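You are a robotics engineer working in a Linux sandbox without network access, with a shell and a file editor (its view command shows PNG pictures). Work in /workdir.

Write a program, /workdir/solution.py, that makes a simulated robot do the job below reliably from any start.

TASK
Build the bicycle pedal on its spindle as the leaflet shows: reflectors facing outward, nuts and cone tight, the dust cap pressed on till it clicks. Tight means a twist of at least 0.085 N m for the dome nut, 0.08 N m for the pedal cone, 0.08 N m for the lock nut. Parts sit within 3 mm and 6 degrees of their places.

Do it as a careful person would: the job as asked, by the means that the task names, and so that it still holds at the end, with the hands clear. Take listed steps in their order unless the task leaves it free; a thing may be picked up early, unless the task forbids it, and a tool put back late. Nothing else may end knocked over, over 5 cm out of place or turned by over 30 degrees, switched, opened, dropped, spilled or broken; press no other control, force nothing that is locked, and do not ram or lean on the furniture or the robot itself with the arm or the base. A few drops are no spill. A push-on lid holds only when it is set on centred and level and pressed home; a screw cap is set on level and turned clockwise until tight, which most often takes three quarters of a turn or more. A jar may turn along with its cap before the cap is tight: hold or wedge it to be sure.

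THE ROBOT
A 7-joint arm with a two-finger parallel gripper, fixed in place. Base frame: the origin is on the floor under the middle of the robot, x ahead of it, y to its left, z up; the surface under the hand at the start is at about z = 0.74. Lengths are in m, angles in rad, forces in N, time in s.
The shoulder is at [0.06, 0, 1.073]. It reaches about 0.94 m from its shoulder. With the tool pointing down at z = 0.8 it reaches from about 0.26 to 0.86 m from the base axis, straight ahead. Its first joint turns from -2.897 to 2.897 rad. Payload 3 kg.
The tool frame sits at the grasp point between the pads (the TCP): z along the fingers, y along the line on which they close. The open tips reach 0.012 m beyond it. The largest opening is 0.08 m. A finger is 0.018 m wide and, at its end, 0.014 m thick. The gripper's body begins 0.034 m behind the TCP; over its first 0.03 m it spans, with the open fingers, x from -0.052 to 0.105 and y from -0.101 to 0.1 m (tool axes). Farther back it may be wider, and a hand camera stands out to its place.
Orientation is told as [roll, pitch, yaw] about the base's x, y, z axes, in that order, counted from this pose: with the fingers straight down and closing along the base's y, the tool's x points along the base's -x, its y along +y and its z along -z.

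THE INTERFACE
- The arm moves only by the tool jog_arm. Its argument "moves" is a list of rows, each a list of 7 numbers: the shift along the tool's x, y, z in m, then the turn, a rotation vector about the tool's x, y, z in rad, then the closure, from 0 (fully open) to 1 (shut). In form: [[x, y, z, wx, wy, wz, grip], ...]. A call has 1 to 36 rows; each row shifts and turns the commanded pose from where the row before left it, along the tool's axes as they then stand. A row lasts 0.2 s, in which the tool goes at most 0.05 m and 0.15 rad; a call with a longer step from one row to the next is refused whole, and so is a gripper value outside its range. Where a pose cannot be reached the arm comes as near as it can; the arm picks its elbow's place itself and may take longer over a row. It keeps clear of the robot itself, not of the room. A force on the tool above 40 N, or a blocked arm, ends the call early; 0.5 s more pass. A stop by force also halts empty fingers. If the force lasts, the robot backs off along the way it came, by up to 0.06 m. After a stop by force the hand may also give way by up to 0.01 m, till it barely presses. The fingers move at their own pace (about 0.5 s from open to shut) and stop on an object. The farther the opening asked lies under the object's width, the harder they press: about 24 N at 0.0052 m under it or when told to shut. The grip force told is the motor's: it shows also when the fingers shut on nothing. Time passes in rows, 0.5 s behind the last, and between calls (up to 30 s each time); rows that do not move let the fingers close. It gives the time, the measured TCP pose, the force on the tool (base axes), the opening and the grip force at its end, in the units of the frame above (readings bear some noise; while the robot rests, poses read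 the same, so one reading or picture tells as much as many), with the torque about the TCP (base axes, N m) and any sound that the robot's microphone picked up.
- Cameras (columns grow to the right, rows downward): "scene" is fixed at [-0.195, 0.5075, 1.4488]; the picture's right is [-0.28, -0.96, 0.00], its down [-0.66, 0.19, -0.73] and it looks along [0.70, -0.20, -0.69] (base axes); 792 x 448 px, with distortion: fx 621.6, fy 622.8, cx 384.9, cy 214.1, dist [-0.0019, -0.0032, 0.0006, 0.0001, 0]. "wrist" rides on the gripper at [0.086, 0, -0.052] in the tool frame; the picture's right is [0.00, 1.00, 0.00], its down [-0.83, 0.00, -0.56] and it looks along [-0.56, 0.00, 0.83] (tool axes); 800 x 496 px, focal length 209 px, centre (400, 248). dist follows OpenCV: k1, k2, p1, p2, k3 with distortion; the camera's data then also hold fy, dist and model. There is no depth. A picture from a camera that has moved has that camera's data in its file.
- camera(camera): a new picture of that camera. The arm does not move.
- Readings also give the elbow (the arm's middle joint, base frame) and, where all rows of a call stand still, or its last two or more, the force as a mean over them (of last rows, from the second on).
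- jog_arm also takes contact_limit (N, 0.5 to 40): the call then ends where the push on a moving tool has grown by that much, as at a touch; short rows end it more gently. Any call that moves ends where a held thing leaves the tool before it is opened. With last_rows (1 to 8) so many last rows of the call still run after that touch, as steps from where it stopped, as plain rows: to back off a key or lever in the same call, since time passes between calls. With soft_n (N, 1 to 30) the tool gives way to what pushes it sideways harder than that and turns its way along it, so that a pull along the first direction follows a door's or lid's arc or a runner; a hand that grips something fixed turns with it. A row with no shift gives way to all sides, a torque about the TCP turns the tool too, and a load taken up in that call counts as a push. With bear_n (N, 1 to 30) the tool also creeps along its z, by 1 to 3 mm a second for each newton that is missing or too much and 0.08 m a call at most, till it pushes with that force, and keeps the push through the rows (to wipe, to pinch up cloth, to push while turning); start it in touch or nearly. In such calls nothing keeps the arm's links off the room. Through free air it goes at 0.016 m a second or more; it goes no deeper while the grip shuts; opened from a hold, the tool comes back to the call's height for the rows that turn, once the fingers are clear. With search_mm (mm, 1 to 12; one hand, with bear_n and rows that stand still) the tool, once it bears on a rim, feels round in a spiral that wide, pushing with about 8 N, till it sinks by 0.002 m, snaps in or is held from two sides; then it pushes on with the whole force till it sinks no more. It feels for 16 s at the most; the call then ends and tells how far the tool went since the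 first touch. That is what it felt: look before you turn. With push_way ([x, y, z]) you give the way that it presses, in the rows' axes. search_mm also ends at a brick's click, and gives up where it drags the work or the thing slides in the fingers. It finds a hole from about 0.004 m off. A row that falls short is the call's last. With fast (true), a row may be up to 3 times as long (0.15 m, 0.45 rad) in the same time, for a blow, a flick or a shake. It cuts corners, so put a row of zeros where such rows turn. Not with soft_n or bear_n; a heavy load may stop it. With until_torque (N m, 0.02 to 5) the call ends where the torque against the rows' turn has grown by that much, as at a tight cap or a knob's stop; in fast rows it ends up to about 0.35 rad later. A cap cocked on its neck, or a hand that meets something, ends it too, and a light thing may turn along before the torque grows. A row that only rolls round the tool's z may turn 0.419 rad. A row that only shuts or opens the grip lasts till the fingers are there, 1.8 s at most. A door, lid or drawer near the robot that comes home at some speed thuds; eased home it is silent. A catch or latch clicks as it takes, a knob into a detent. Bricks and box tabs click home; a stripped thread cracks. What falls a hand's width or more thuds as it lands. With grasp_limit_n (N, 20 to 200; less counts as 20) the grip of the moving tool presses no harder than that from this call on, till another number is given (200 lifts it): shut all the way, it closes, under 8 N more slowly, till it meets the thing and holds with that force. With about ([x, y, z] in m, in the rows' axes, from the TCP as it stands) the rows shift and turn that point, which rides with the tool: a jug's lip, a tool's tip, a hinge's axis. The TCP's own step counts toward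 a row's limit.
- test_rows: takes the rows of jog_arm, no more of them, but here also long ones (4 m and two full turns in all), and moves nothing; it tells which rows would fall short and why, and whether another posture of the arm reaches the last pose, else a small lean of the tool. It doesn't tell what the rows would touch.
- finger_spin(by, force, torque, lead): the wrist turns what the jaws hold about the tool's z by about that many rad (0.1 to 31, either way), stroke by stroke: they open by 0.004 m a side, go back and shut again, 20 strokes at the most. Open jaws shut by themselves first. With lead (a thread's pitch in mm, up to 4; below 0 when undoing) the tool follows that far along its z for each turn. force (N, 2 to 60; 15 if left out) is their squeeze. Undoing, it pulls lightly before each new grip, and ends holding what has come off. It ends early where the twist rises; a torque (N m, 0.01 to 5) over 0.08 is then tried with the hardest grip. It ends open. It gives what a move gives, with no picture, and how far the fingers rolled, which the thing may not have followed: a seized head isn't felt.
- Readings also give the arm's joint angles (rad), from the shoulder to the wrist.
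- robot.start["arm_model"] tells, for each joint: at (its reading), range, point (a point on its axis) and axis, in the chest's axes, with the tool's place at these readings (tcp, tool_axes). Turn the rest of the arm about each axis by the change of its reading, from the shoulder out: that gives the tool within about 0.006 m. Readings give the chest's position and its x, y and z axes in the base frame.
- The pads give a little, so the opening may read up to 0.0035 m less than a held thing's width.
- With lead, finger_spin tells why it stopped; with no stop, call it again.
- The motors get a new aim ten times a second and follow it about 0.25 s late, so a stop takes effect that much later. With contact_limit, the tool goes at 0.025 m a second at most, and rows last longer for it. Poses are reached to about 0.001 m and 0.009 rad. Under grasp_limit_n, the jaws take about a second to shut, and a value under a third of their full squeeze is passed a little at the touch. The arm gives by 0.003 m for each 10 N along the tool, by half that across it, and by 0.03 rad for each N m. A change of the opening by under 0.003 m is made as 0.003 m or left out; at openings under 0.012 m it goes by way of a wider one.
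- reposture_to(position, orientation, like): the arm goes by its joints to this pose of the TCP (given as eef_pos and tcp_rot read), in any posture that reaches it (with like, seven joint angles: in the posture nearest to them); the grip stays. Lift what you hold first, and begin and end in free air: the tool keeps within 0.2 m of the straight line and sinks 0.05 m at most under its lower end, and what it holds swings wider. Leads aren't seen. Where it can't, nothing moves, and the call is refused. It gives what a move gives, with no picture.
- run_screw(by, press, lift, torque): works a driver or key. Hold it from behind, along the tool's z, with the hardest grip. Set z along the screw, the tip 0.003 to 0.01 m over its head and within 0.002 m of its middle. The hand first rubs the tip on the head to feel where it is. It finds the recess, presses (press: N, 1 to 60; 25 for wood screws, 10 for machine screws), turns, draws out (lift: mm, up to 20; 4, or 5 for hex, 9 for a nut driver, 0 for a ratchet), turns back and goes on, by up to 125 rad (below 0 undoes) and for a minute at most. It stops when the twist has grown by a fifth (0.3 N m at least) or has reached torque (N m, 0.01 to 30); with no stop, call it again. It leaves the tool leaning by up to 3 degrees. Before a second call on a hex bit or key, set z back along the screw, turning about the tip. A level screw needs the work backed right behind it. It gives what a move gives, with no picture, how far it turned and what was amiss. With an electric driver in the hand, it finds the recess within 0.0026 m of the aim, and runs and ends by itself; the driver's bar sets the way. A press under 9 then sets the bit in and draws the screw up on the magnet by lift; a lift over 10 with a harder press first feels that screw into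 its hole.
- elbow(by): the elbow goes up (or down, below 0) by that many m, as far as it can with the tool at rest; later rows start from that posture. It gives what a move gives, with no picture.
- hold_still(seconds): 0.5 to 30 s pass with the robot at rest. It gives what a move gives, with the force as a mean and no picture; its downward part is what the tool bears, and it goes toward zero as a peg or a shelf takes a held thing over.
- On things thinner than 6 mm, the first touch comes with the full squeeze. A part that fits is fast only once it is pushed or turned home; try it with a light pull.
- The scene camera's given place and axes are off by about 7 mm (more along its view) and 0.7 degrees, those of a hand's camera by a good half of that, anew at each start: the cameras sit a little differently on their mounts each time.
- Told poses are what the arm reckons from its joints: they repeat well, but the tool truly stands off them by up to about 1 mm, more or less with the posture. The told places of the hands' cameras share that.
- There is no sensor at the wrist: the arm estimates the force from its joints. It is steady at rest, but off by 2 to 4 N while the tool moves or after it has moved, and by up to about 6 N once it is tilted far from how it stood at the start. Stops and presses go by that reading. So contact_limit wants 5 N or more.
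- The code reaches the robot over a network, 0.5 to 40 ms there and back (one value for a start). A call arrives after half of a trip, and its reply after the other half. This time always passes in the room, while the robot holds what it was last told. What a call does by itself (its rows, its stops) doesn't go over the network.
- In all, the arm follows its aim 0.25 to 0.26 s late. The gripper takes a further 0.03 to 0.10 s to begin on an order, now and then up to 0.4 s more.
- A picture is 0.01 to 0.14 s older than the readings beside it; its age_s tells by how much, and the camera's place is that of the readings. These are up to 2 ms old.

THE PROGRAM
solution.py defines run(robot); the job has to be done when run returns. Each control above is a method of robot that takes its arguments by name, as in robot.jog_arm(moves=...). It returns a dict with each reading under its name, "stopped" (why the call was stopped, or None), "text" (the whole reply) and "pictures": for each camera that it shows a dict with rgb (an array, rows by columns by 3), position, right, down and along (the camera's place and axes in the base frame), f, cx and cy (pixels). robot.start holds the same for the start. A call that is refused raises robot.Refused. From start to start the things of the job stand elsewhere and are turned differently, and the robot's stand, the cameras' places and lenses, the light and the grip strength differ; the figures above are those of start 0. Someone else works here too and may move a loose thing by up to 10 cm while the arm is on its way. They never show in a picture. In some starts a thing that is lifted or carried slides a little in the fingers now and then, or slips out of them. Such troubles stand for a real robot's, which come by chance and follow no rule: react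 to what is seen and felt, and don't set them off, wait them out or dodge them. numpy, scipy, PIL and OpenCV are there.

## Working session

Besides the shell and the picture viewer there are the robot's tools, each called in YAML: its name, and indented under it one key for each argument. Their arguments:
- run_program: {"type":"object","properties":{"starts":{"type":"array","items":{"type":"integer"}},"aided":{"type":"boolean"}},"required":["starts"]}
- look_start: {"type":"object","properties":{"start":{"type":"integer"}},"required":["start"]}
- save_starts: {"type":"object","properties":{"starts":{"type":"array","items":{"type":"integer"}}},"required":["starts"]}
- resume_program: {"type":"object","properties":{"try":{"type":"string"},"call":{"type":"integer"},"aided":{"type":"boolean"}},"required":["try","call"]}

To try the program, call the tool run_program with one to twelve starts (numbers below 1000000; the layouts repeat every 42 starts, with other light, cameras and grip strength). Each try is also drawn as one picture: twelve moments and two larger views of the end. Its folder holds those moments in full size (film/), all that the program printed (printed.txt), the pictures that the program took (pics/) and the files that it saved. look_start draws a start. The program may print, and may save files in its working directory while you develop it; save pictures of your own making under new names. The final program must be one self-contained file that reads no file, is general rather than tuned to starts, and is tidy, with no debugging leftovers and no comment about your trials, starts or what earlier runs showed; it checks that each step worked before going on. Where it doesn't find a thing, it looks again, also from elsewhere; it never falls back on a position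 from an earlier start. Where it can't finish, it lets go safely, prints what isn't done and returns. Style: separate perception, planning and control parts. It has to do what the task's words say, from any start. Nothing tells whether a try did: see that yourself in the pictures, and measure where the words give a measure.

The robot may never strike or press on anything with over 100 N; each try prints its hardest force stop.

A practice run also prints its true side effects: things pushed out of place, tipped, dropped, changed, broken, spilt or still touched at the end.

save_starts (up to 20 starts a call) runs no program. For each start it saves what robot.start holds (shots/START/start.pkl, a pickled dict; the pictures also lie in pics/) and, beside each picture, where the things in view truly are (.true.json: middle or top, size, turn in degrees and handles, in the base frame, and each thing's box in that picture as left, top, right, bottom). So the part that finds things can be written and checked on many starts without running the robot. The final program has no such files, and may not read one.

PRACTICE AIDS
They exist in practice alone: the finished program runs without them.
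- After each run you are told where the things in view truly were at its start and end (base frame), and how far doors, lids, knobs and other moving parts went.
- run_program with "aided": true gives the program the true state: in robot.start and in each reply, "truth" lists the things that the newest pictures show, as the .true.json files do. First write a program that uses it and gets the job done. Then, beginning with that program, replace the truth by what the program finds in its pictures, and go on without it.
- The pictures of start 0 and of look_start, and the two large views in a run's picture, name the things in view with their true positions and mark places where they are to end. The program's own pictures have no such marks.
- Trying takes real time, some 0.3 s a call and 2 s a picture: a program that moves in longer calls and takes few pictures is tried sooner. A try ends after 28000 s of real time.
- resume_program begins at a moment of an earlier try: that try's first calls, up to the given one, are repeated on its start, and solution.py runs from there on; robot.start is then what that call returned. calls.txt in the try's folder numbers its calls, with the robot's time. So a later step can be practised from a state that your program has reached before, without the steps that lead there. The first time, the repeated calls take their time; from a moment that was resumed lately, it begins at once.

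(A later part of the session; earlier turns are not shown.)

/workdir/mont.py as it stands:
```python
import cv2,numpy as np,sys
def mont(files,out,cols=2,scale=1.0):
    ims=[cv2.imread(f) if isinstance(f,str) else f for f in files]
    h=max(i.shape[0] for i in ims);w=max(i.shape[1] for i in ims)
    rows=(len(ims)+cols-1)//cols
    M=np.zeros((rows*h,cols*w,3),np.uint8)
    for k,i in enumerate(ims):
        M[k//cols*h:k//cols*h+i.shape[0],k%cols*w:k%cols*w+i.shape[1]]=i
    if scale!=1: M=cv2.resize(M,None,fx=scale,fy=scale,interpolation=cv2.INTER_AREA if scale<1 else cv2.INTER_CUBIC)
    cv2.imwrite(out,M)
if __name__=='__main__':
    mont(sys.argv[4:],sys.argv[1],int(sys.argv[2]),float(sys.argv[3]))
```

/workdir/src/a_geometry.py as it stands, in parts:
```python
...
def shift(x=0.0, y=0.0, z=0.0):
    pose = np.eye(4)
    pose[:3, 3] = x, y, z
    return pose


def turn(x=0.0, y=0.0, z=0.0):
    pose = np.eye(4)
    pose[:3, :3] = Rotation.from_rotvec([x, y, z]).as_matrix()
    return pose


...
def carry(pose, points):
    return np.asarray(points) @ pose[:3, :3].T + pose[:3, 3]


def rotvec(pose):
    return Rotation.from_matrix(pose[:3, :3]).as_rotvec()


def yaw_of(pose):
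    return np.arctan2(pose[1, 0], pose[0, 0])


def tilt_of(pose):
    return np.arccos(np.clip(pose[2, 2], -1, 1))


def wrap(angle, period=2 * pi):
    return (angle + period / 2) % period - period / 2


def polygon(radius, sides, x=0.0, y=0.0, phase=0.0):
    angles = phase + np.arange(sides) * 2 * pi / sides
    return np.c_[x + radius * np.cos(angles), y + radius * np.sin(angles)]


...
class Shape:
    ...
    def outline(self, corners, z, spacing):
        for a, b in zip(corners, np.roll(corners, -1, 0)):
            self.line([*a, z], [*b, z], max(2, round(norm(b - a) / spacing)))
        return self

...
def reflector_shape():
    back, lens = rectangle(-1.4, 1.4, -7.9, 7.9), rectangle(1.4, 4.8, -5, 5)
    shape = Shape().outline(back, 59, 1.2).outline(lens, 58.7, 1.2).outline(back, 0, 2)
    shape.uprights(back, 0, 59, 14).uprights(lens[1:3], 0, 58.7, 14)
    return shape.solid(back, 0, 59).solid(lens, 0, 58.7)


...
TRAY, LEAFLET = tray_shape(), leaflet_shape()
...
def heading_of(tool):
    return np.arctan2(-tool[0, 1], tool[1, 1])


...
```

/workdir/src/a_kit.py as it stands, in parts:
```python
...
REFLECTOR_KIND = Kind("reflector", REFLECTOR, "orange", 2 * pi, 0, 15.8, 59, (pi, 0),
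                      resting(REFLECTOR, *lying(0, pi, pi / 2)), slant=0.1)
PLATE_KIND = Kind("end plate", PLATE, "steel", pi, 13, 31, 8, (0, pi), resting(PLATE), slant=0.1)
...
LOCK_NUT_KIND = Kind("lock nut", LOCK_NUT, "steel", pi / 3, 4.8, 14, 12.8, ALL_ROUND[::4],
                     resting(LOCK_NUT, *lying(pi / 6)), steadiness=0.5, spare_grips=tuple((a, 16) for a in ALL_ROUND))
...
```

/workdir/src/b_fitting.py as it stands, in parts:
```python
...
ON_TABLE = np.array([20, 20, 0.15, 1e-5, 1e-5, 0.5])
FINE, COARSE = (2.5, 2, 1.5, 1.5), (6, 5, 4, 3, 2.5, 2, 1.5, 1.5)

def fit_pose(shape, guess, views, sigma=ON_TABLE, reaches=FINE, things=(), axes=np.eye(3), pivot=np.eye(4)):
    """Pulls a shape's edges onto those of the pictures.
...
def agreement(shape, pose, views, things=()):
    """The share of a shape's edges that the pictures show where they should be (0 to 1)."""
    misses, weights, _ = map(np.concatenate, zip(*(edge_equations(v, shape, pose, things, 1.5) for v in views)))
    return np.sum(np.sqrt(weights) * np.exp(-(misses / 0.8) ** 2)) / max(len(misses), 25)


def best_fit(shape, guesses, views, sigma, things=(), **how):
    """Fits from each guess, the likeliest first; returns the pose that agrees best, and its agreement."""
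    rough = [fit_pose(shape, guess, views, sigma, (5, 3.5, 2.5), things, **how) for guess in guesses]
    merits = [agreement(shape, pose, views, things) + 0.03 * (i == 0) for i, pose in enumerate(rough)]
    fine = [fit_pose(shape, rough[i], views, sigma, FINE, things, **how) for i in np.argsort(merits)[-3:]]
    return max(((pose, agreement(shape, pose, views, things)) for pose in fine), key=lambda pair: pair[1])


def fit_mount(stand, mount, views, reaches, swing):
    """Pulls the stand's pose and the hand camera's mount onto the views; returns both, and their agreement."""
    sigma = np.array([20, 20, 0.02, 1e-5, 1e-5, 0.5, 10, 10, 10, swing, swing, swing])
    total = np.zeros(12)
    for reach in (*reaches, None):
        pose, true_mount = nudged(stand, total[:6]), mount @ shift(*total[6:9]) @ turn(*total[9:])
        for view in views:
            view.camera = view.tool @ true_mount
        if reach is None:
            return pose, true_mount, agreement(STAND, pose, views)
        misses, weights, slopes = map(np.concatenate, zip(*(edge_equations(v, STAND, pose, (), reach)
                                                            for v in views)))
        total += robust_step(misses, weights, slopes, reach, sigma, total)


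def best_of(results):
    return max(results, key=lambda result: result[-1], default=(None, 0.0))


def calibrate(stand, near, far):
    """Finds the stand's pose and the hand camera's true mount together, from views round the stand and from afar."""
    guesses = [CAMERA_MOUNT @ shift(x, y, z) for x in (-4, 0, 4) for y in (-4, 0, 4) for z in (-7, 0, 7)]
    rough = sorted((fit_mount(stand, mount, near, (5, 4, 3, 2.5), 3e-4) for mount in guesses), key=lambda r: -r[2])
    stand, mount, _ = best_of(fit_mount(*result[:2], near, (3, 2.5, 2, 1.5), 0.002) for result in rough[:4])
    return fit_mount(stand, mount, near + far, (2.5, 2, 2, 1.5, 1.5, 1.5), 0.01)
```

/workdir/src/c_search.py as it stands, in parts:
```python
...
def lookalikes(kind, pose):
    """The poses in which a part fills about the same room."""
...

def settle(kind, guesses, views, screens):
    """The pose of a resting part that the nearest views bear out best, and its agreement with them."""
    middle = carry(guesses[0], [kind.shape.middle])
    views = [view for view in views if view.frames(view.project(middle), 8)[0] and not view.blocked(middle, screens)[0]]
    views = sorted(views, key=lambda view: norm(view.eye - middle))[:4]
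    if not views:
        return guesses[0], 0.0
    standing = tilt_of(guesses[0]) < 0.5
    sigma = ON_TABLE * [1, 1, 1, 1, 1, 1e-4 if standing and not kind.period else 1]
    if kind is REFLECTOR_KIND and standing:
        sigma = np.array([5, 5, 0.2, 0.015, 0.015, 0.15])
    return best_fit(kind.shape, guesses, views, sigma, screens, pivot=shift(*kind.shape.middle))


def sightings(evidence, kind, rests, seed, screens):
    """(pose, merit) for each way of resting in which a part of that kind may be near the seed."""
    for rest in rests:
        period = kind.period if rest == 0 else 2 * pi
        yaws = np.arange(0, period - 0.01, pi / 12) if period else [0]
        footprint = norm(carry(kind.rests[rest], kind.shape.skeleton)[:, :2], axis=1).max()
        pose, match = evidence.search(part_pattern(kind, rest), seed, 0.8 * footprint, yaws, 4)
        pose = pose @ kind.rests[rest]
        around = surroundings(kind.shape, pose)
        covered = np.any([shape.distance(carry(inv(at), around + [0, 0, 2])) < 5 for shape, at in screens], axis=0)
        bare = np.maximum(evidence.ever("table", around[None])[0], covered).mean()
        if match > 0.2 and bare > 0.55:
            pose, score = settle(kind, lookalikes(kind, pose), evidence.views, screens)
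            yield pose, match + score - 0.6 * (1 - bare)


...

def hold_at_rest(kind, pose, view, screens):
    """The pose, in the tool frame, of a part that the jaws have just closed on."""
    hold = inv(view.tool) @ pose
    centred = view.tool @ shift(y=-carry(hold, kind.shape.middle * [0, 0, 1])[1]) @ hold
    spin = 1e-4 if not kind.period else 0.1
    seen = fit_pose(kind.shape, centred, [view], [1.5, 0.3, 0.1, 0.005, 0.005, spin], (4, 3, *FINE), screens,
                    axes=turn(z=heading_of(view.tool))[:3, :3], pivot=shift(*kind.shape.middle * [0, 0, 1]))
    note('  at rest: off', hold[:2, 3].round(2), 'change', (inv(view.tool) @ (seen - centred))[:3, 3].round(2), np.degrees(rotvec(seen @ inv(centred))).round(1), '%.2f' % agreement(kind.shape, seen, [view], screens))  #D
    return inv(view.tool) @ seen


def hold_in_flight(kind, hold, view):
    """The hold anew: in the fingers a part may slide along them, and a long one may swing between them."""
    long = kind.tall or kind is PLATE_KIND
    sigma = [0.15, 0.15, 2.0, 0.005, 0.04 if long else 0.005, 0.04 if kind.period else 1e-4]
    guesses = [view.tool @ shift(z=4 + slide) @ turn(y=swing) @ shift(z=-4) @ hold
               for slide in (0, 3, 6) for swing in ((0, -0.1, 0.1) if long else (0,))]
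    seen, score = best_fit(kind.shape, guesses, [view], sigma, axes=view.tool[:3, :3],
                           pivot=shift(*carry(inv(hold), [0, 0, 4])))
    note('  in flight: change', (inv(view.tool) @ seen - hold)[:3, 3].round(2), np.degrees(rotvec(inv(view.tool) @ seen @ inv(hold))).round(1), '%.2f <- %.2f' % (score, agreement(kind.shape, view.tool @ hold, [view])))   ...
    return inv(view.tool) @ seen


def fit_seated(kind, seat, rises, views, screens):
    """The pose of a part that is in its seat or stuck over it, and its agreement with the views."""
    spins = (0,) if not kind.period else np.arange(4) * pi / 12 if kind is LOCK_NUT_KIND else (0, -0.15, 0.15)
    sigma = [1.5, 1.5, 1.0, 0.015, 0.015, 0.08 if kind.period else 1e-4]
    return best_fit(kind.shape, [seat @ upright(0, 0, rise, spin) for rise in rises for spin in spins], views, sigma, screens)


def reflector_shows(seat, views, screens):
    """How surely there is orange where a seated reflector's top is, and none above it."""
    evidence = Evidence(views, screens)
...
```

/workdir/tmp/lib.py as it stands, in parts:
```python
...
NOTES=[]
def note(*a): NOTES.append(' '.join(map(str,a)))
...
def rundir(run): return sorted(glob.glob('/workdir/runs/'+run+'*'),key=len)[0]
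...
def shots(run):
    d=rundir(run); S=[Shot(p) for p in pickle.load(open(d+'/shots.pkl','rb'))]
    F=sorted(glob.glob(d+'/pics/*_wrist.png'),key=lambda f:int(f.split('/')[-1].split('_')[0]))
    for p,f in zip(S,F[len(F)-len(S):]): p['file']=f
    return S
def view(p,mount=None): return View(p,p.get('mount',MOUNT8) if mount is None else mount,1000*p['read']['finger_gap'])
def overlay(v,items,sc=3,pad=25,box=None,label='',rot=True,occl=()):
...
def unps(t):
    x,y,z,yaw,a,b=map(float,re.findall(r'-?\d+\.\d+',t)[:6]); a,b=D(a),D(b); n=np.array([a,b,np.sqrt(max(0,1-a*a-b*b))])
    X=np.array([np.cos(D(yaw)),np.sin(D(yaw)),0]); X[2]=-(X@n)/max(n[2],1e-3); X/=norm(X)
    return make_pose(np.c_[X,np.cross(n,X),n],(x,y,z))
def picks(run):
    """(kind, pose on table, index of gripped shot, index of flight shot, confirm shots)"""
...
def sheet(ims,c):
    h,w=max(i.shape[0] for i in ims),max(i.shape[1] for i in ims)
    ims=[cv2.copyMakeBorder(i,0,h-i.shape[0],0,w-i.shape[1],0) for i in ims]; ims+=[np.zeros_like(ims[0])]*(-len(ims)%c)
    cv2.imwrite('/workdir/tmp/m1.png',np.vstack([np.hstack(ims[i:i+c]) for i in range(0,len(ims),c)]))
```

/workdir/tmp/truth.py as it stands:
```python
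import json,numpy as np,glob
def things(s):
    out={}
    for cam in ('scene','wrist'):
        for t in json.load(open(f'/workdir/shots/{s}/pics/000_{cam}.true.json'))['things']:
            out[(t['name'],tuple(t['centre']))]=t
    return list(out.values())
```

```bash
cd /workdir; grep -h "in flight\|took\|at rest" runs/026_start0/log.txt runs/026_start8/log.txt runs/026_start27/log.txt | cut -c1-130
```

```text
#   at rest: off [-0.02  0.19] change [-0.52  0.24  0.08] [-0.   0.2  2.4] 0.49
#  took tread gap 23.2 lean -0 twist 95 hold (0.54 0.26 -60.77 yaw -177.9 tilt -0.2 -0.1)
#   in flight: change [-0.61  0.08  0.24] [-0.  -0.4  0.8] 0.54 <- 0.50
#   at rest: off [-2.05 -0.85] change [0.26 0.1  0.05] [-0.1  0.  -0. ] 0.49
#  took dust cap gap 29.5 lean -5 twist -103 hold (1.79 0.04 -23.40 yaw 44.9 tilt -5.1 0.3)
#   in flight: change [-0.21 -0.09  0.29] [ 0.1 -0.2  0. ] 0.64 <- 0.56
#   at rest: off [-0.44  1.18] change [-0.09 -0.05 -0.  ] [ 0.   0.  -5.5] 0.32
#  took lock nut gap 13.7 lean 0 twist 92 hold (0.53 -0.05 -13.59 yaw -111.0 tilt -0.2 -0.1)
#   in flight: change [ 0.01 -0.03  4.58] [-0.   0.   1.4] 0.39 <- 0.36
#   at rest: off [0.68 0.24] change [ 0.27 -0.04  0.02] [-0.1 -0.  -0. ] 0.70
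#  took ball race gap 17.6 lean 0 twist 69 hold (-0.96 -0.03 -12.43 yaw -135.3 tilt 0.1 -0.2)
#   in flight: change [-0.03 -0.01  0.07] [ 0.   0.1 -0. ] 0.79 <- 0.78
#   at rest: off [0.03 0.73] change [0.13 0.25 0.08] [0.2 0.  0. ] 0.67
#  took frame gap 23.2 lean 0 twist 17 hold (-0.16 0.42 -79.73 yaw 14.8 tilt 0.1 -0.4)
#   in flight: change [0.35 0.09 0.23] [-0.1  0.3 -0.1] 0.68 <- 0.62
#   at rest: off [-0.42  0.35] change [-0.22  0.06  0.07] [ 0.   0.2 -0.8] 0.66
#  took tread gap 22.6 lean 0 twist 76 hold (0.64 0.09 -69.81 yaw -0.9 tilt -0.4 -0.1)
#   in flight: change [-0.25  0.14  0.16] [-0.1 -0.1 -0.7] 0.70 <- 0.65
#   at rest: off [-0.73 -0.1 ] change [-0.28 -0.    0.09] [0.  0.2 0.5] 0.52
#  took tread gap 22.6 lean 0 twist 90 hold (1.02 0.01 -69.94 yaw -179.8 tilt -0.3 -0.0)
#   in flight: change [-0.45 -0.03  0.3 ] [ 0.  -0.2 -0.7] 0.63 <- 0.54
#   at rest: off [-0.01  0.36] change [0.64 0.34 0.01] [ 0.   0.  -0.3] 0.53
#  took reflector gap 15.4 lean -1 twist 97 hold (-0.64 0.49 -59.02 yaw -0.3 tilt -0.1 -0.3)
#   in flight: change [0.47 0.35 1.87] [-0.4  0.5 -0.2] 0.63 <- 0.42
#   at rest: off [0.58 0.82] change [-0.38  0.3   0.03] [-0.   0.1 -1.2] 0.58
#  took reflector gap 15.5 lean 1 twist 105 hold (-0.20 0.54 -58.67 yaw 178.8 tilt 0.3 -0.5)
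#   in flight: change [-2.11  0.25  0.02] [-0.2 -2.2 -0.6] 0.68 <- 0.60
#   at rest: off [0.22 0.9 ] change [-0.06  0.    0.07] [-0.  -0.1  0. ] 0.88
#  took end plate gap 30.0 lean 0 twist 104 hold (-0.16 0.02 -7.34 yaw -180.0 tilt 0.6 -0.4)
#   in flight: change [-0.21 -0.01  0.14] [ 0.  -0.3  0.1] 0.80 <- 0.76
#   at rest: off [-0.89  0.84] change [0.67 0.02 0.01] [-0.  0. -0.] 0.46
#  took dome nut gap 13.1 lean -0 twist 147 hold (0.22 0.09 -13.24 yaw 165.1 tilt -0.2 -0.6)
#   in flight: change [-0.01  0.01 -0.25] [ 0.  -0.1 -0. ] 0.60 <- 0.57
#   at rest: off [ 0.02 -0.39] change [0.31 0.03 0.  ] [ 0.  0. -0.] 0.44
#  took dome nut gap 12.5 lean 0 twist 57 hold (-0.33 0.02 -12.47 yaw -90.2 tilt 0.0 0.0)
#   in flight: change [-0.01  0.02 -0.04] [-0.  -0.1  0. ] 0.56 <- 0.56
#   at rest: off [-0.4  -0.57] change [0.07 0.02 0.01] [-0.1  0.  -0. ] 0.78
#  took ball race gap 16.6 lean 0 twist 51 hold (0.33 0.01 -12.09 yaw -119.8 tilt 0.1 0.3)
#   in flight: change [-0.02 -0.01  0.01] [-0.   0.1  0. ] 0.76 <- 0.76
#   at rest: off [-0.24  0.35] change [ 0.19 -0.02  0.03] [-0.1  0.1 -0. ] 0.81
#  took cone gap 19.0 lean -0 twist 47 hold (0.04 -0.02 -12.88 yaw -59.9 tilt 0.2 0.0)
#   in flight: change [-0.04 -0.02  0.08] [ 0.   0.1 -0. ] 0.77 <- 0.75
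#   at rest: off [ 0.57 -0.53] change [0.42 0.06 0.01] [-0.1 -0.   0.7] 0.44
#  took lock nut gap 13.7 lean 0 twist 63 hold (-0.98 0.05 -12.65 yaw -119.2 tilt -0.0 0.0)
#   in flight: change [ 0.   -0.05  4.6 ] [-0.   0.   0.7] 0.46 <- 0.38
#   at rest: off [ 0.01 -0.27] change [-0.13 -0.06  0.07] [-0.  0. -0.] 0.51
#  took dust cap gap 28.9 lean 0 twist 30 hold (0.12 -0.02 -32.23 yaw 164.9 tilt -0.0 -0.1)
#   in flight: change [-0.24  0.05  0.26] [-0.  -0.2 -0. ] 0.72 <- 0.66
#   at rest: off [ 1.04 -0.13] change [0.04 0.1  0.01] [-0.1  0.   0. ] 0.78
#  took ball race gap 17.5 lean -0 twist 40 hold (-1.09 0.10 -12.71 yaw -135.2 tilt 0.2 0.2)
#   in flight: change [-0.02 -0.    0.  ] [0.  0.1 0. ] 0.83 <- 0.82
#   at rest: off [0.55 0.33] change [-0.67  0.4   0.05] [ 0.2  0.2 -0. ] 0.74
#  took frame gap 23.0 lean -0 twist 31 hold (0.13 0.47 -80.41 yaw -15.1 tilt -0.1 -0.3)
#   in flight: change [ 0.72 -0.02 -0.02] [0.  0.5 0. ] 0.69 <- 0.68
#   at rest: off [ 0.34 -0.22] change [-0.02  0.    0.1 ] [0.1 0.1 0.6] 0.62
#  took tread gap 22.3 lean 0 twist 29 hold (-0.32 -0.11 -70.17 yaw -179.5 tilt -0.1 0.2)
#   in flight: change [-0.52 -0.05  0.21] [ 0.  -0.3 -0.2] 0.71 <- 0.64
#   at rest: off [-0.4  -1.08] change [ 0.05 -0.13  0.03] [-0.2  0.   3.2] 0.70
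#  took tread gap 22.6 lean 0 twist -23 hold (0.35 -0.29 -69.89 yaw -177.0 tilt 0.2 0.4)
#   in flight: change [-0.41  0.08  3.92] [-0.1 -0.2  3. ] 0.73 <- 0.25
#   at rest: off [ 0.25 -0.71] change [ 0.1  -0.15 -0.  ] [ 0.   0.  -0.3] 0.54
#  took reflector gap 15.1 lean -1 twist -99 hold (-0.35 -0.09 -58.93 yaw -0.3 tilt 0.1 -0.1)
#   in flight: change [ 6.04 -0.45  2.07] [ 0.4  6.3 -1.8] 0.68 <- 0.47
#   at rest: off [-0.57 -0.08] change [0.1  0.16 0.02] [-0.  -0.1 -0.4] 0.66
#  took reflector gap 15.1 lean 2 twist -107 hold (0.47 0.19 -59.59 yaw 179.2 tilt -0.3 -0.1)
#   in flight: change [-1.84 -0.03  2.27] [ 0.  -1.9 -1.6] 0.66 <- 0.64
#   at rest: off [0.58 0.13] change [0.1  0.16 0.01] [0.  0.1 0.1] 0.91
#  took end plate gap 30.2 lean 0 twist 76 hold (-0.69 0.15 -8.10 yaw 179.9 tilt 0.4 0.0)
#   in flight: change [-0.1   0.01  0.07] [-0.1 -0.1 -0. ] 0.81 <- 0.80
#   at rest: off [0.39 0.41] change [0.76 0.08 0.01] [ 0. -0.  0.] 0.61
#  took dome nut gap 13.0 lean 0 twist 39 hold (-1.15 0.05 -12.49 yaw -75.0 tilt 0.2 0.2)
#   in flight: change [-0.01  0.01  0.03] [-0. -0.  0.] 0.60 <- 0.60
#   at rest: off [0.06 0.2 ] change [ 0.23 -0.03  0.  ] [ 0.  0. -0.] 0.61
#  took dome nut gap 13.0 lean 0 twist 38 hold (-0.29 -0.05 -12.62 yaw -120.0 tilt 0.1 0.2)
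#   in flight: change [-0.01  0.03  0.08] [ 0.  -0.1 -0. ] 0.68 <- 0.67
#   at rest: off [-0.68 -0.23] change [0.63 0.08 0.02] [-0.1 -0.   0. ] 0.75
#  took ball race gap 17.5 lean -0 twist 40 hold (0.05 0.07 -11.99 yaw -134.7 tilt 0.2 0.2)
#   in flight: change [-0.03  0.01 -0.  ] [-0.   0.1  0. ] 0.80 <- 0.79
#   at rest: off [0.54 0.18] change [0.1  0.1  0.02] [-0.1  0.   0. ] 0.86
#  took cone gap 19.0 lean -0 twist 41 hold (-0.65 0.13 -12.78 yaw -90.1 tilt 0.2 -0.3)
#   in flight: change [-0.03 -0.    0.03] [-0.   0.1  0. ] 0.83 <- 0.82
#   at rest: off [0.44 0.14] change [-0.07  0.1  -0.  ] [ 0.  -0.   0.7] 0.88
#  took lock nut gap 13.7 lean 0 twist 34 hold (-0.37 0.09 -12.84 yaw -59.2 tilt 0.3 0.1)
#   in flight: change [-0.01  0.04 -0.03] [ 0.  -0.   1.2] 0.83 <- 0.84
#   at rest: off [0.62 0.27] change [-0.31  0.1  -0.  ] [0. 0. 0.] 0.62
#  took dust cap gap 28.8 lean -0 twist 26 hold (-0.31 0.07 -32.40 yaw -105.2 tilt 0.1 0.1)
#   in flight: change [ 0.03  0.03 -0.04] [-0. -0. -0.] 0.72 <- 0.72
#   at rest: off [ 5.99 -0.37] change [-0.28 -0.18  0.02] [0.1 0.  0.1] 0.67
#  took frame gap 24.1 lean 5 twist 37 hold (-5.70 -0.37 -72.74 yaw 45.3 tilt 4.9 0.3)
#   in flight: change [-0.2  -0.01  0.08] [-0.  -0.1  0.2] 0.71 <- 0.69
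#   at rest: off [ 0.03 -0.33] change [-0.76 -0.26  0.06] [-0.2  0.   0.9] 0.57
#  took tread gap 23.1 lean 0 twist 0 hold (0.74 -0.19 -60.53 yaw 0.7 tilt 0.2 -0.1)
#   in flight: change [-0.17 -0.1   0.16] [ 0.1 -0.   0.4] 0.56 <- 0.54
#   at rest: off [3.685e+01 3.000e-02] change [-0.82 -0.02  0.51] [-0.   0.   0.3] 0.62
#  took tread gap 23.1 lean 40 twist -46 hold (-36.04 0.02 -47.35 yaw 0.5 tilt 36.9 -0.1)
#   in flight: change [ 0.52 -0.1  -0.61] [ 0.1  0.8 -0.1] 0.76 <- 0.62
#   at rest: off [-5.565e+01  3.000e-02] change [-0.72  0.57  0.29] [-0.2  0.1  0.4] 0.51
#  took tread gap 23.1 lean 10 twist 2 hold (56.37 0.51 -13.51 yaw -0.6 tilt -56.3 -0.3)
#   at rest: off [-8.39  0.49] change [ 0.07 -0.09  0.06] [-0.  0. -0.] 0.57
#  took cone gap 17.8 lean -35 twist 179 hold (8.31 -0.10 -14.27 yaw 129.3 tilt -32.6 0.1)
#   in flight: change [-0.03  0.01  0.5 ] [ 0. -0. -0.] 0.49 <- 0.41
#   at rest: off [-0.17  0.25] change [ 0.14 -0.05  0.01] [-0.1 -0.  -0. ] 0.74
#  took ball race gap 17.5 lean -0 twist 50 hold (0.03 -0.04 -12.67 yaw -135.2 tilt -0.2 -0.2)
#   in flight: change [-0.01 -0.02 -0.04] [ 0.   0.1 -0. ] 0.75 <- 0.74
#   at rest: off [-0.99  0.15] change [0.04 0.02 0.03] [0.1 0.2 0.1] 0.62
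#  took frame gap 23.1 lean 0 twist 30 hold (0.95 0.01 -80.31 yaw 14.9 tilt -0.2 -0.1)
#   in flight: change [0.76 0.03 0.21] [ 0.   0.6 -0. ] 0.57 <- 0.53
#   at rest: off [-0.6   0.66] change [-0.27  0.09  0.06] [ 0.1  0.1 -0.8] 0.54
#  took tread gap 22.4 lean -0 twist 30 hold (0.86 0.12 -70.17 yaw -0.6 tilt -0.5 -0.1)
#   in flight: change [-0.6   0.06  0.2 ] [-0.1 -0.4 -0.2] 0.57 <- 0.55
```

```bash
cd /workdir; cat > tmp/h2.py <<'E'
exec(open('tmp/lib.py').read())
ims=[]
for run in ('026_start0','026_start8'):
    S=shots(run)
    for kind,pose,g,f,conf in picks(run):
        if kind is not REFLECTOR_KIND: continue
        v=view(S[g]); h=hold_at_rest(kind,pose,v,[])
        v=view(S[f])
        a=overlay(v,[(kind.shape,v.tool@h)],5,box=(375,225,425,345),label=run[9:]); ims.append(a)
        ims.append(overlay(v,[],5,box=(375,225,425,345)) if 0 else cv2.rotate(cv2.resize((255*(v.image[225:345,375:425,::-1]/255)**.75).astype(np.uint8),None,fx=5,fy=5,interpolation=cv2.INTER_CUBIC),cv2.ROTATE_180))
sheet(ims,8)
E
python3 tmp/h2.py
```

```text
(no output)
```

View /workdir/tmp/m1.png

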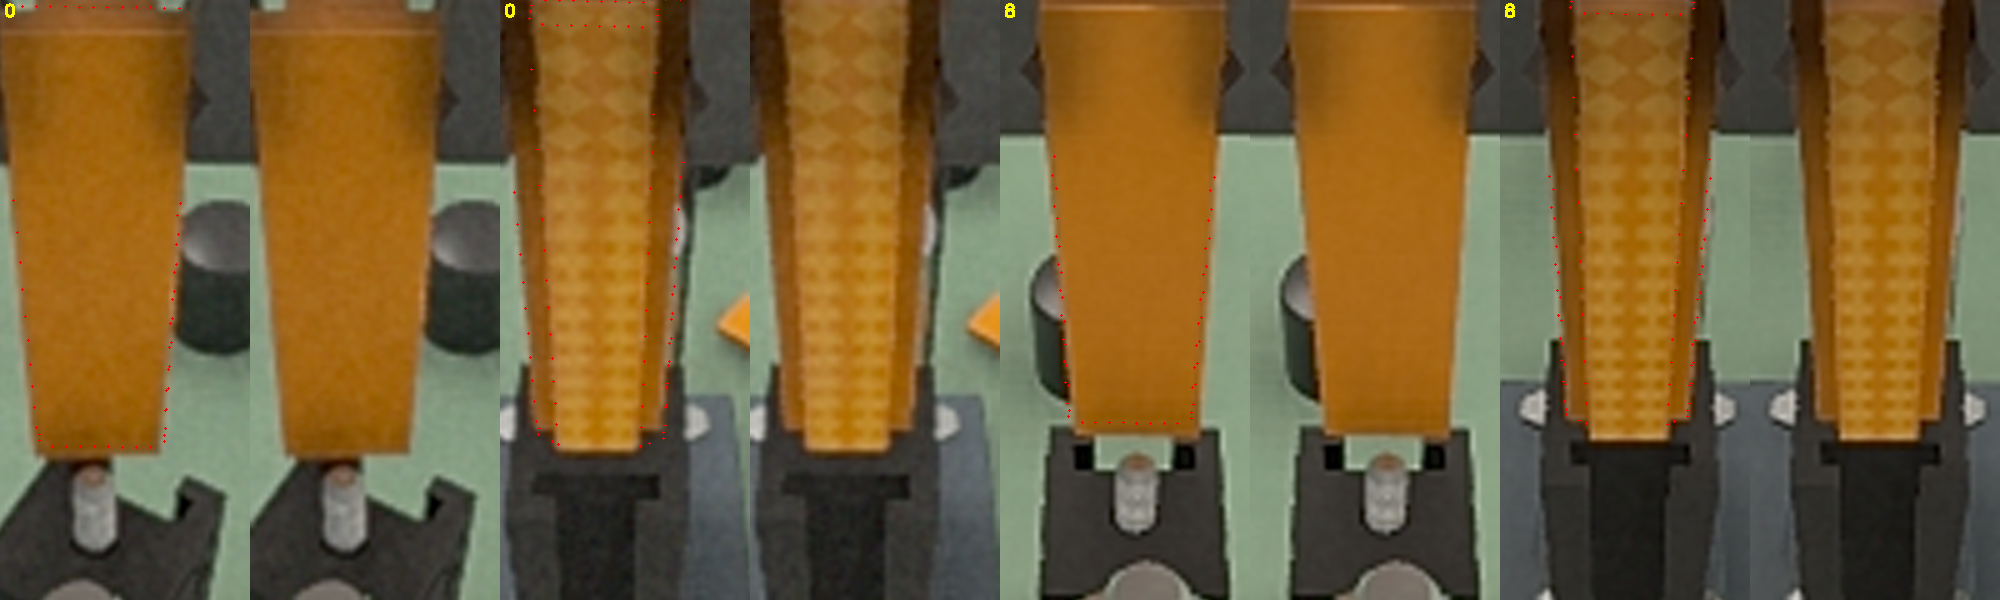

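```bash
cd /workdir; cat > tmp/h2.py <<'E'
exec(open('tmp/lib.py').read())
ims=[]
for run in ('026_start0','026_start8'):
    S=shots(run)
    for kind,pose,g,f,conf in picks(run):
        if kind is not REFLECTOR_KIND: continue
        v=view(S[g]); h=hold_at_rest(kind,pose,v,[])
        ims.append(overlay(v,[(kind.shape,v.tool@h)],5,box=(375,255,425,375),label=run[9:]+' rest'))
        v=view(S[f])
        ims.append(overlay(v,[(kind.shape,v.tool@h)],5,box=(375,255,425,375),label='flight'))
sheet(ims,8)
E
python3 tmp/h2.py
```

```text
(no output)
```

View /workdir/tmp/m1.png

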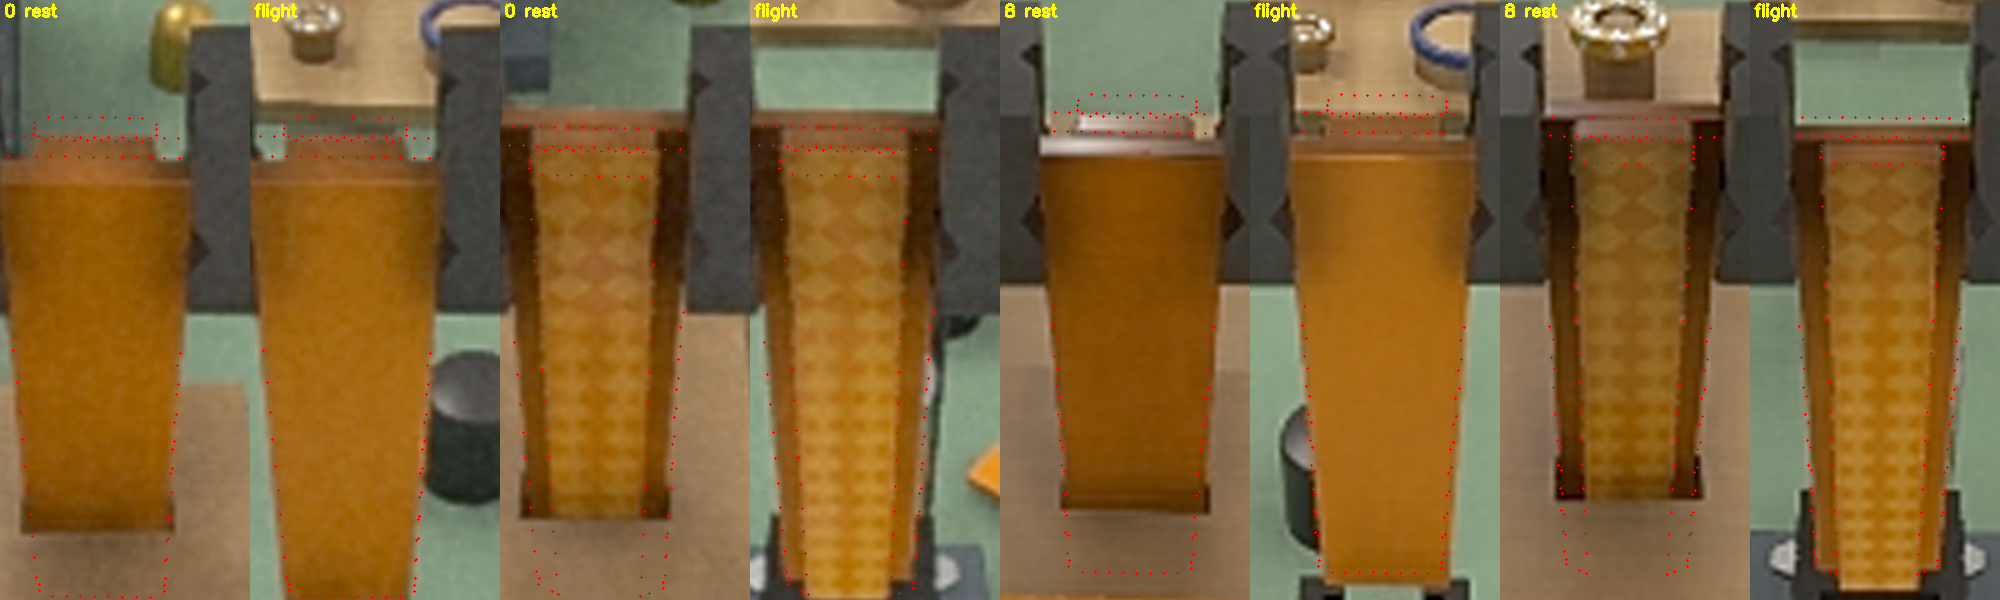

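```bash
cd /workdir; python3 - <<'E'
import re
def sub(f,a,b):
    s=open(f).read(); assert s.count(a)==1,(f,a,s.count(a)); open(f,'w').write(s.replace(a,b))
def between(f,a,b,new):
    s=open(f).read(); i=s.index(a); j=s.index(b,i) if b else len(s); open(f,'w').write(s[:i]+new+s[j:])
open('tmp/ed.py','w').write('''def sub(f,a,b):
    f='/workdir/src/'+f; s=open(f).read(); assert s.count(a)==1,(f,a,s.count(a)); open(f,'w').write(s.replace(a,b))
def between(f,a,b,new):
    f='/workdir/src/'+f; s=open(f).read(); assert s.count(a)==1,(f,a,s.count(a)); i=s.index(a); j=s.index(b,i) if b else len(s); open(f,'w').write(s[:i]+new+s[j:])
''')
between('src/b_fitting.py','def best_fit(','def fit_mount(','''def best_of(results):
    return max(results, key=lambda result: result[-1], default=(None, 0.0))


def best_fit(shape, guesses, views, sigma, things=(), restarts=(), **how):
    """The pose that agrees best, and its agreement.

    A fit may catch on a neighbouring edge, so the best ones are begun anew, shifted by each of the restarts.
    """
    def fitted(guess, reaches):
        pose = fit_pose(shape, guess, views, sigma, reaches, things, **how)
        return pose, agreement(shape, pose, views, things)

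    def leaders(count):
        return [pose for pose, _ in sorted(results, key=lambda result: -result[1])[:count]]

    results = [fitted(guess, reaches) for guess in guesses for reaches in ((5, 3.5, 2.5), (2.5, 2))]
    results += [fitted(shift(*restart) @ pose, (2.5, 2)) for pose in leaders(2) for restart in restarts]
    return best_of(fitted(pose, FINE) for pose in leaders(4))


''')
sub('src/b_fitting.py','''def best_of(results):
    return max(results, key=lambda result: result[-1], default=(None, 0.0))


def calibrate''','def calibrate')
sub('src/a_geometry.py','.outline(lens, 58.7, 1.2).outline(back, 0, 2)','.outline(lens, 58.7, 1.2).outline(back, 0, 1.2).outline(lens, 0, 1.2)')
sub('src/c_search.py','def settle(kind, guesses, views, screens):','def settle(kind, guesses, views, screens, restarts=ROUND_ABOUT):')
sub('src/c_search.py','return best_fit(kind.shape, guesses, views, sigma, screens, pivot','return best_fit(kind.shape, guesses, views, sigma, screens, restarts, pivot')
sub('src/c_search.py','pose, score = settle(kind, lookalikes(kind, pose), evidence.views, screens)','pose, score = settle(kind, lookalikes(kind, pose), evidence.views, screens, ROUND_ABOUT[::3])')
sub('src/b_fitting.py','FINE, COARSE =','ROUND_ABOUT = np.c_[np.r_[polygon(2, 6), polygon(4, 12)], np.zeros(18)]\nFINE, COARSE =')
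between('src/c_search.py','def hold_at_rest(','def fit_seated(','''def hold_at_rest(kind, pose, view, screens):
    """The pose, in the tool frame, of a part that the jaws have just closed on, centred and perhaps squared."""
    axis = kind.shape.middle * [0, 0, 1]
    centred = view.tool @ shift(y=-carry(inv(view.tool) @ pose, axis)[1]) @ inv(view.tool) @ pose
    guesses = [centred]
    if kind.period and tilt_of(pose) < 0.3:
        askew = heading_of(view.tool) - yaw_of(pose)
        guesses.append(centred @ turn(z=wrap(askew, pi / 3 if kind is LOCK_NUT_KIND else pi / 2)))
    axes = turn(z=heading_of(view.tool))[:3, :3]
    rocking = 0.02 if kind is REFLECTOR_KIND else 0.005
    sigma = [1.5, 0.3, 0.1, 0.005, rocking, 0.1 if kind.period else 1e-4]
    seen, score = best_fit(kind.shape, guesses, [view], sigma, screens, np.outer(np.arange(-5, 6), axes[:, 0]),
                           axes=axes, pivot=shift(*axis))
    note('  at rest: off', (inv(view.tool) @ pose)[:2, 3].round(1), 'change', (inv(view.tool) @ (seen - centred))[:3, 3].round(2), np.degrees(rotvec(seen @ inv(centred))).round(1), '%.2f' % score)  #D
    return inv(view.tool) @ seen


def hold_in_flight(kind, hold, view):
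    """The hold anew: in the fingers a part may slide down, and a long one may swing between them."""
    long = kind.tall or kind is PLATE_KIND
    sigma = [0.15 + 2 * abs(view.tool[2, 0]), 0.15, 2.0, 0.005, 0.03 if long else 0.005, 0.04 if kind.period else 1e-4]
    guesses = [view.tool @ shift(z=4 + slide) @ turn(y=swing) @ shift(z=-4) @ hold
               for slide in np.arange(0, 9, 1.5) for swing in ((0, -0.1, 0.1) if long else (0,))]
    how = dict(axes=view.tool[:3, :3], pivot=shift(*carry(inv(hold), [0, 0, 4])))
    kept = fit_pose(kind.shape, view.tool @ hold, [view], sigma, **how)
    seen, score = best_fit(kind.shape, guesses, [view], sigma, **how)
    seen = seen if score > agreement(kind.shape, kept, [view]) + 0.04 else kept
    note('  in flight: change', (inv(view.tool) @ seen - hold)[:3, 3].round(2), np.degrees(rotvec(inv(view.tool) @ seen @ inv(hold))).round(1), '%.2f %.2f <- %.2f' % (score, agreement(kind.shape, kept, [view]), agreement(kind.shape, view.tool @ hold, [view])))  #D
    return inv(view.tool) @ seen


''')
E
cat > tmp/h3.py <<'E'
exec(open('tmp/lib.py').read())
ims=[]
for run in sys.argv[1].split(','):
    S=shots(run); tray=unps([l for l in open(rundir(run)+'/log.txt') if l.startswith('# tray')][0][7:])
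    for kind,pose,g,f,conf in picks(run):
        if len(sys.argv)>2 and kind.name not in sys.argv[2]: continue
        V=[view(S[i]) for i in conf]; scr=[(TRAY,tray)] if kind is REFLECTOR_KIND else []
        p2,sc=settle(kind,[pose],V,scr)
        v=view(S[g]); h=hold_at_rest(kind,p2,v,scr); n1=NOTES[-1]
        if f is None: continue
        v=view(S[f]); h2=hold_in_flight(kind,h,v)
        print(run[9:],kind.name[:6],'conf',(p2-pose)[:3,3].round(1),'%.2f'%sc,'| rest',n1.split('change')[1],'| fl',NOTES[-1].split('change')[1],'| foot',h2[:3,3].round(1))
        if kind in(REFLECTOR_KIND,): ims.append(overlay(v,[(kind.shape,v.tool@h2)],5,box=(375,240,425,360),label=run[9:]))
        if kind in(LOCK_NUT_KIND,): ims.append(overlay(v,[(kind.shape,v.tool@h2)],5,box=(375,290,425,360),label=run[9:]))
sheet(ims,8)
E
python3 tmp/h3.py 026_start0,026_start8
```

```text
0 tread conf [-0.2  0.1 -0.3] 0.79 | rest  [-0.98 -0.19  0.2 ] [-0.   0.1 -0.3] 0.58 | fl  [-0.15 -0.02  0.18] [ 0.1 -0.1  0.2] 0.64 0.63 <- 0.59 | foot [-1.4 -0.2 61.3]
0 dust c conf [ 0.  -0.1 -0.2] 0.56 | rest  [0.12 0.04 0.01] [-0.3  0.   0. ] 0.51 | fl  [-0.2  -0.04  0.25] [ 0. -0.  0.] 0.68 0.68 <- 0.62 | foot [-2.3 -0.1 23.8]
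0 lock n conf [-0.1  0.1 -0.2] 0.83 | rest  [-3.69 -0.01  0.01] [ -0.1   0.  -13. ] 0.81 | fl  [-0.01  0.02  0.04] [ 0.   0.  -0.2] 0.84 0.84 <- 0.84 | foot [-4.3  0.  13.9]
0 ball r conf [-0.   0.1 -0.1] 0.72 | rest  [ 0.23 -0.05  0.04] [-0.2 -0.  -0. ] 0.71 | fl  [-0.02  0.    0.05] [ 0.  0. -0.] 0.80 0.80 <- 0.79 | foot [ 0.8 -0.  12.6]
0 frame conf [ 0.   0.1 -0.2] 0.69 | rest  [0.13 0.27 0.17] [0.2 0.  0.1] 0.71 | fl  [0.44 0.08 0.01] [-0.1  0.3 -0.1] 0.67 0.67 <- 0.65 | foot [ 0.5  0.5 80. ]
0 tread conf [-0.1  0.1 -0.1] 0.86 | rest  [-0.33  0.2   0.15] [-0.1  0.2 -0.5] 0.70 | fl  [-0.11  0.08  0.09] [-0.1 -0.  -0.5] 0.73 0.72 <- 0.70 | foot [-1.   0.3 70.1]
0 tread conf [-0.3  0.  -0.3] 0.84 | rest  [-0.44 -0.13  0.21] [0.1 0.1 0.5] 0.64 | fl  [-0.21 -0.01  0.12] [ 0.  -0.1 -0. ] 0.69 0.68 <- 0.66 | foot [-1.6 -0.1 70.5]
0 reflec conf [ 1.9 -2.1 -0.1] 0.78 | rest  [-1.07  0.41 -0.02] [0.8 0.9 0.1] 0.61 | fl  [ 0.42  0.32 -0.17] [-0.3  0.4 -1. ] 0.75 0.74 <- 0.60 | foot [ 2.2  0.9 59. ]
0 reflec conf [-2.1  2.4 -0.1] 0.78 | rest  [ 0.14  0.57 -0.  ] [-0.5 -0.   0.4] 0.78 | fl  [0.46 0.06 0.03] [-0.1  0.5 -0.6] 0.78 0.78 <- 0.72 | foot [-2.   0.9 58.9]
0 end pl conf [-0.1  0.1 -0.2] 0.86 | rest  [-0.11  0.01  0.05] [ 0.1 -0.1  0. ] 0.89 | fl  [-0.13 -0.01  0.07] [-0.  -0.3  0.1] 0.81 0.80 <- 0.78 | foot [-0.1  0.   7.6]
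0 dome n conf [-0.  -0.  -0.1] 0.75 | rest  [ 0.7  -0.09  0.  ] [-0.   0.1 -0. ] 0.48 | fl  [-0.01  0.01 -0.28] [ 0. -0.  0.] 0.58 0.58 <- 0.54 | foot [-0.2 -0.  13. ]
0 dome n conf [-0.   0.1 -0.1] 0.70 | rest  [0.32 0.03 0.  ] [ 0.  0. -0.] 0.44 | fl  [-0.01  0.01 -0.07] [-0. -0.  0.] 0.57 0.56 <- 0.55 | foot [ 0.3  0.  12.5]
0 ball r conf [ 0.   0.1 -0.1] 0.69 | rest  [0.   0.04 0.03] [-0.1  0.1 -0. ] 0.79 | fl  [-0.01 -0.02  0.  ] [0.  0.1 0. ] 0.77 0.77 <- 0.77 | foot [-0.5  0.  12.2]
0 cone conf [ 0.1  0.2 -0.2] 0.84 | rest  [-0.01 -0.01  0.08] [-0.2  0.1  0. ] 0.84 | fl  [-0.03 -0.01  0.05] [0.  0.1 0. ] 0.79 0.79 <- 0.78 | foot [-0.4 -0.  13.2]
0 lock n conf [-0.1  3.4 -0.2] 0.82 | rest  [ 0.36 -0.06  0.02] [-0.1  0.   4.4] 0.83 | fl  [-0.    0.01 -0.02] [-0.   0.1 -0.2] 0.82 0.82 <- 0.81 | foot [-2.5 -0.1 12.8]
0 dust c conf [-0.   0.2 -0.4] 0.57 | rest  [-0.39 -0.04  0.06] [0. 0. 0.] 0.61 | fl  [-0.02  0.04  0.02] [-0. -0. -0.] 0.74 0.74 <- 0.73 | foot [-0.6  0.  32.7]
8 ball r conf [ 0.  0. -0.] 0.78 | rest  [0.   0.12 0.03] [-0.1  0.   0. ] 0.81 | fl  [-0.01 -0.01 -0.01] [ 0.   0.1 -0. ] 0.83 0.83 <- 0.82 | foot [ 1.   0.1 12.8]
8 frame conf [-0.   0.1 -0.1] 0.74 | rest  [-0.69  0.42  0.03] [ 0.1  0.2 -0. ] 0.74 | fl  [ 0.83 -0.03 -0.08] [0.  0.6 0. ] 0.70 0.70 <- 0.67 | foot [ 0.6  0.5 80.4]
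8 tread conf [-0.1  0.1 -0.1] 0.86 | rest  [-0.41 -0.17  0.23] [ 0.3 -0.1  0.1] 0.69 | fl  [-0.15 -0.1   0.13] [ 0.1 -0.1  0.1] 0.75 0.75 <- 0.72 | foot [-0.3 -0.4 70.6]
8 tread conf [ 0.1  0.1 -0.2] 0.76 | rest  [ 0.26 -0.44 -0.03] [-0.5  0.   3. ] 0.65 | fl  [-0.57  0.2   3.94] [-0.2 -0.4  3.1] 0.75 0.35 <- 0.24 | foot [-0.9 -0.4 73.9]
8 reflec conf [-2.2  2.3 -0.1] 0.76 | rest  [ 0.17 -0.47  0.01] [0.3 0.4 1.1] 0.75 | fl  [-1.23 -0.23 -0.08] [ 0.3 -1.3 -0.1] 0.79 0.78 <- 0.64 | foot [ 2.3 -0.8 59. ]
8 reflec conf [ 1.6 -1.9 -0.1] 0.79 | rest  [ 1.39  0.14 -0.01] [ 1.3  0.8 -2.5] 0.76 | fl  [-0.66 -0.04  2.14] [ 0.1 -0.7 -2.2] 0.81 0.74 <- 0.55 | foot [-2.3  0.2 61.8]
8 end pl conf [-0.1  0.2 -0.2] 0.92 | rest  [ 0.14  0.16 -0.06] [0.1 0.3 0.1] 0.91 | fl  [-0.06  0.    0.02] [-0.1 -0.1 -0. ] 0.81 0.81 <- 0.81 | foot [0.5 0.2 8.2]
8 dome n conf [ 0.  0. -0.] 0.76 | rest  [0.77 0.17 0.01] [ 0.1 -0.   0. ] 0.64 | fl  [-0.01 -0.   -0.02] [-0. -0. -0.] 0.58 0.58 <- 0.58 | foot [ 1.1  0.1 12.5]
8 dome n conf [-0.  0. -0.] 0.76 | rest  [ 0.22 -0.    0.  ] [ 0.1  0.  -0. ] 0.64 | fl  [-0.01  0.01  0.08] [ 0. -0.  0.] 0.68 0.68 <- 0.69 | foot [ 0.3 -0.  12.7]
8 ball r conf [ 0.  0. -0.] 0.76 | rest  [0.58 0.09 0.05] [-0.2 -0.  -0. ] 0.76 | fl  [-0.02 -0.   -0.02] [-0.   0.1  0. ] 0.80 0.80 <- 0.79 | foot [-0.2  0.1 12. ]
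8 cone conf [ 0.  0. -0.] 0.85 | rest  [0.06 0.12 0.05] [-0.1  0.   0. ] 0.86 | fl  [-0.02 -0.01  0.02] [-0.   0.1 -0. ] 0.84 0.83 <- 0.83 | foot [ 0.6  0.1 12.8]
8 lock n conf [ 0.   0.1 -0.1] 0.88 | rest  [-0.14  0.11  0.  ] [ 0.1 -0.   1. ] 0.88 | fl  [-0.    0.02 -0.04] [ 0.  -0.   0.7] 0.83 0.84 <- 0.84 | foot [ 0.2  0.1 12.9]
8 dust c conf [-0.1  0.2 -0.3] 0.66 | rest  [-0.36  0.11 -0.07] [0.1 0.1 0. ] 0.61 | fl  [ 0.1   0.02 -0.15] [-0.  0. -0.] 0.71 0.71 <- 0.69 | foot [ 0.1  0.1 32.5]
```

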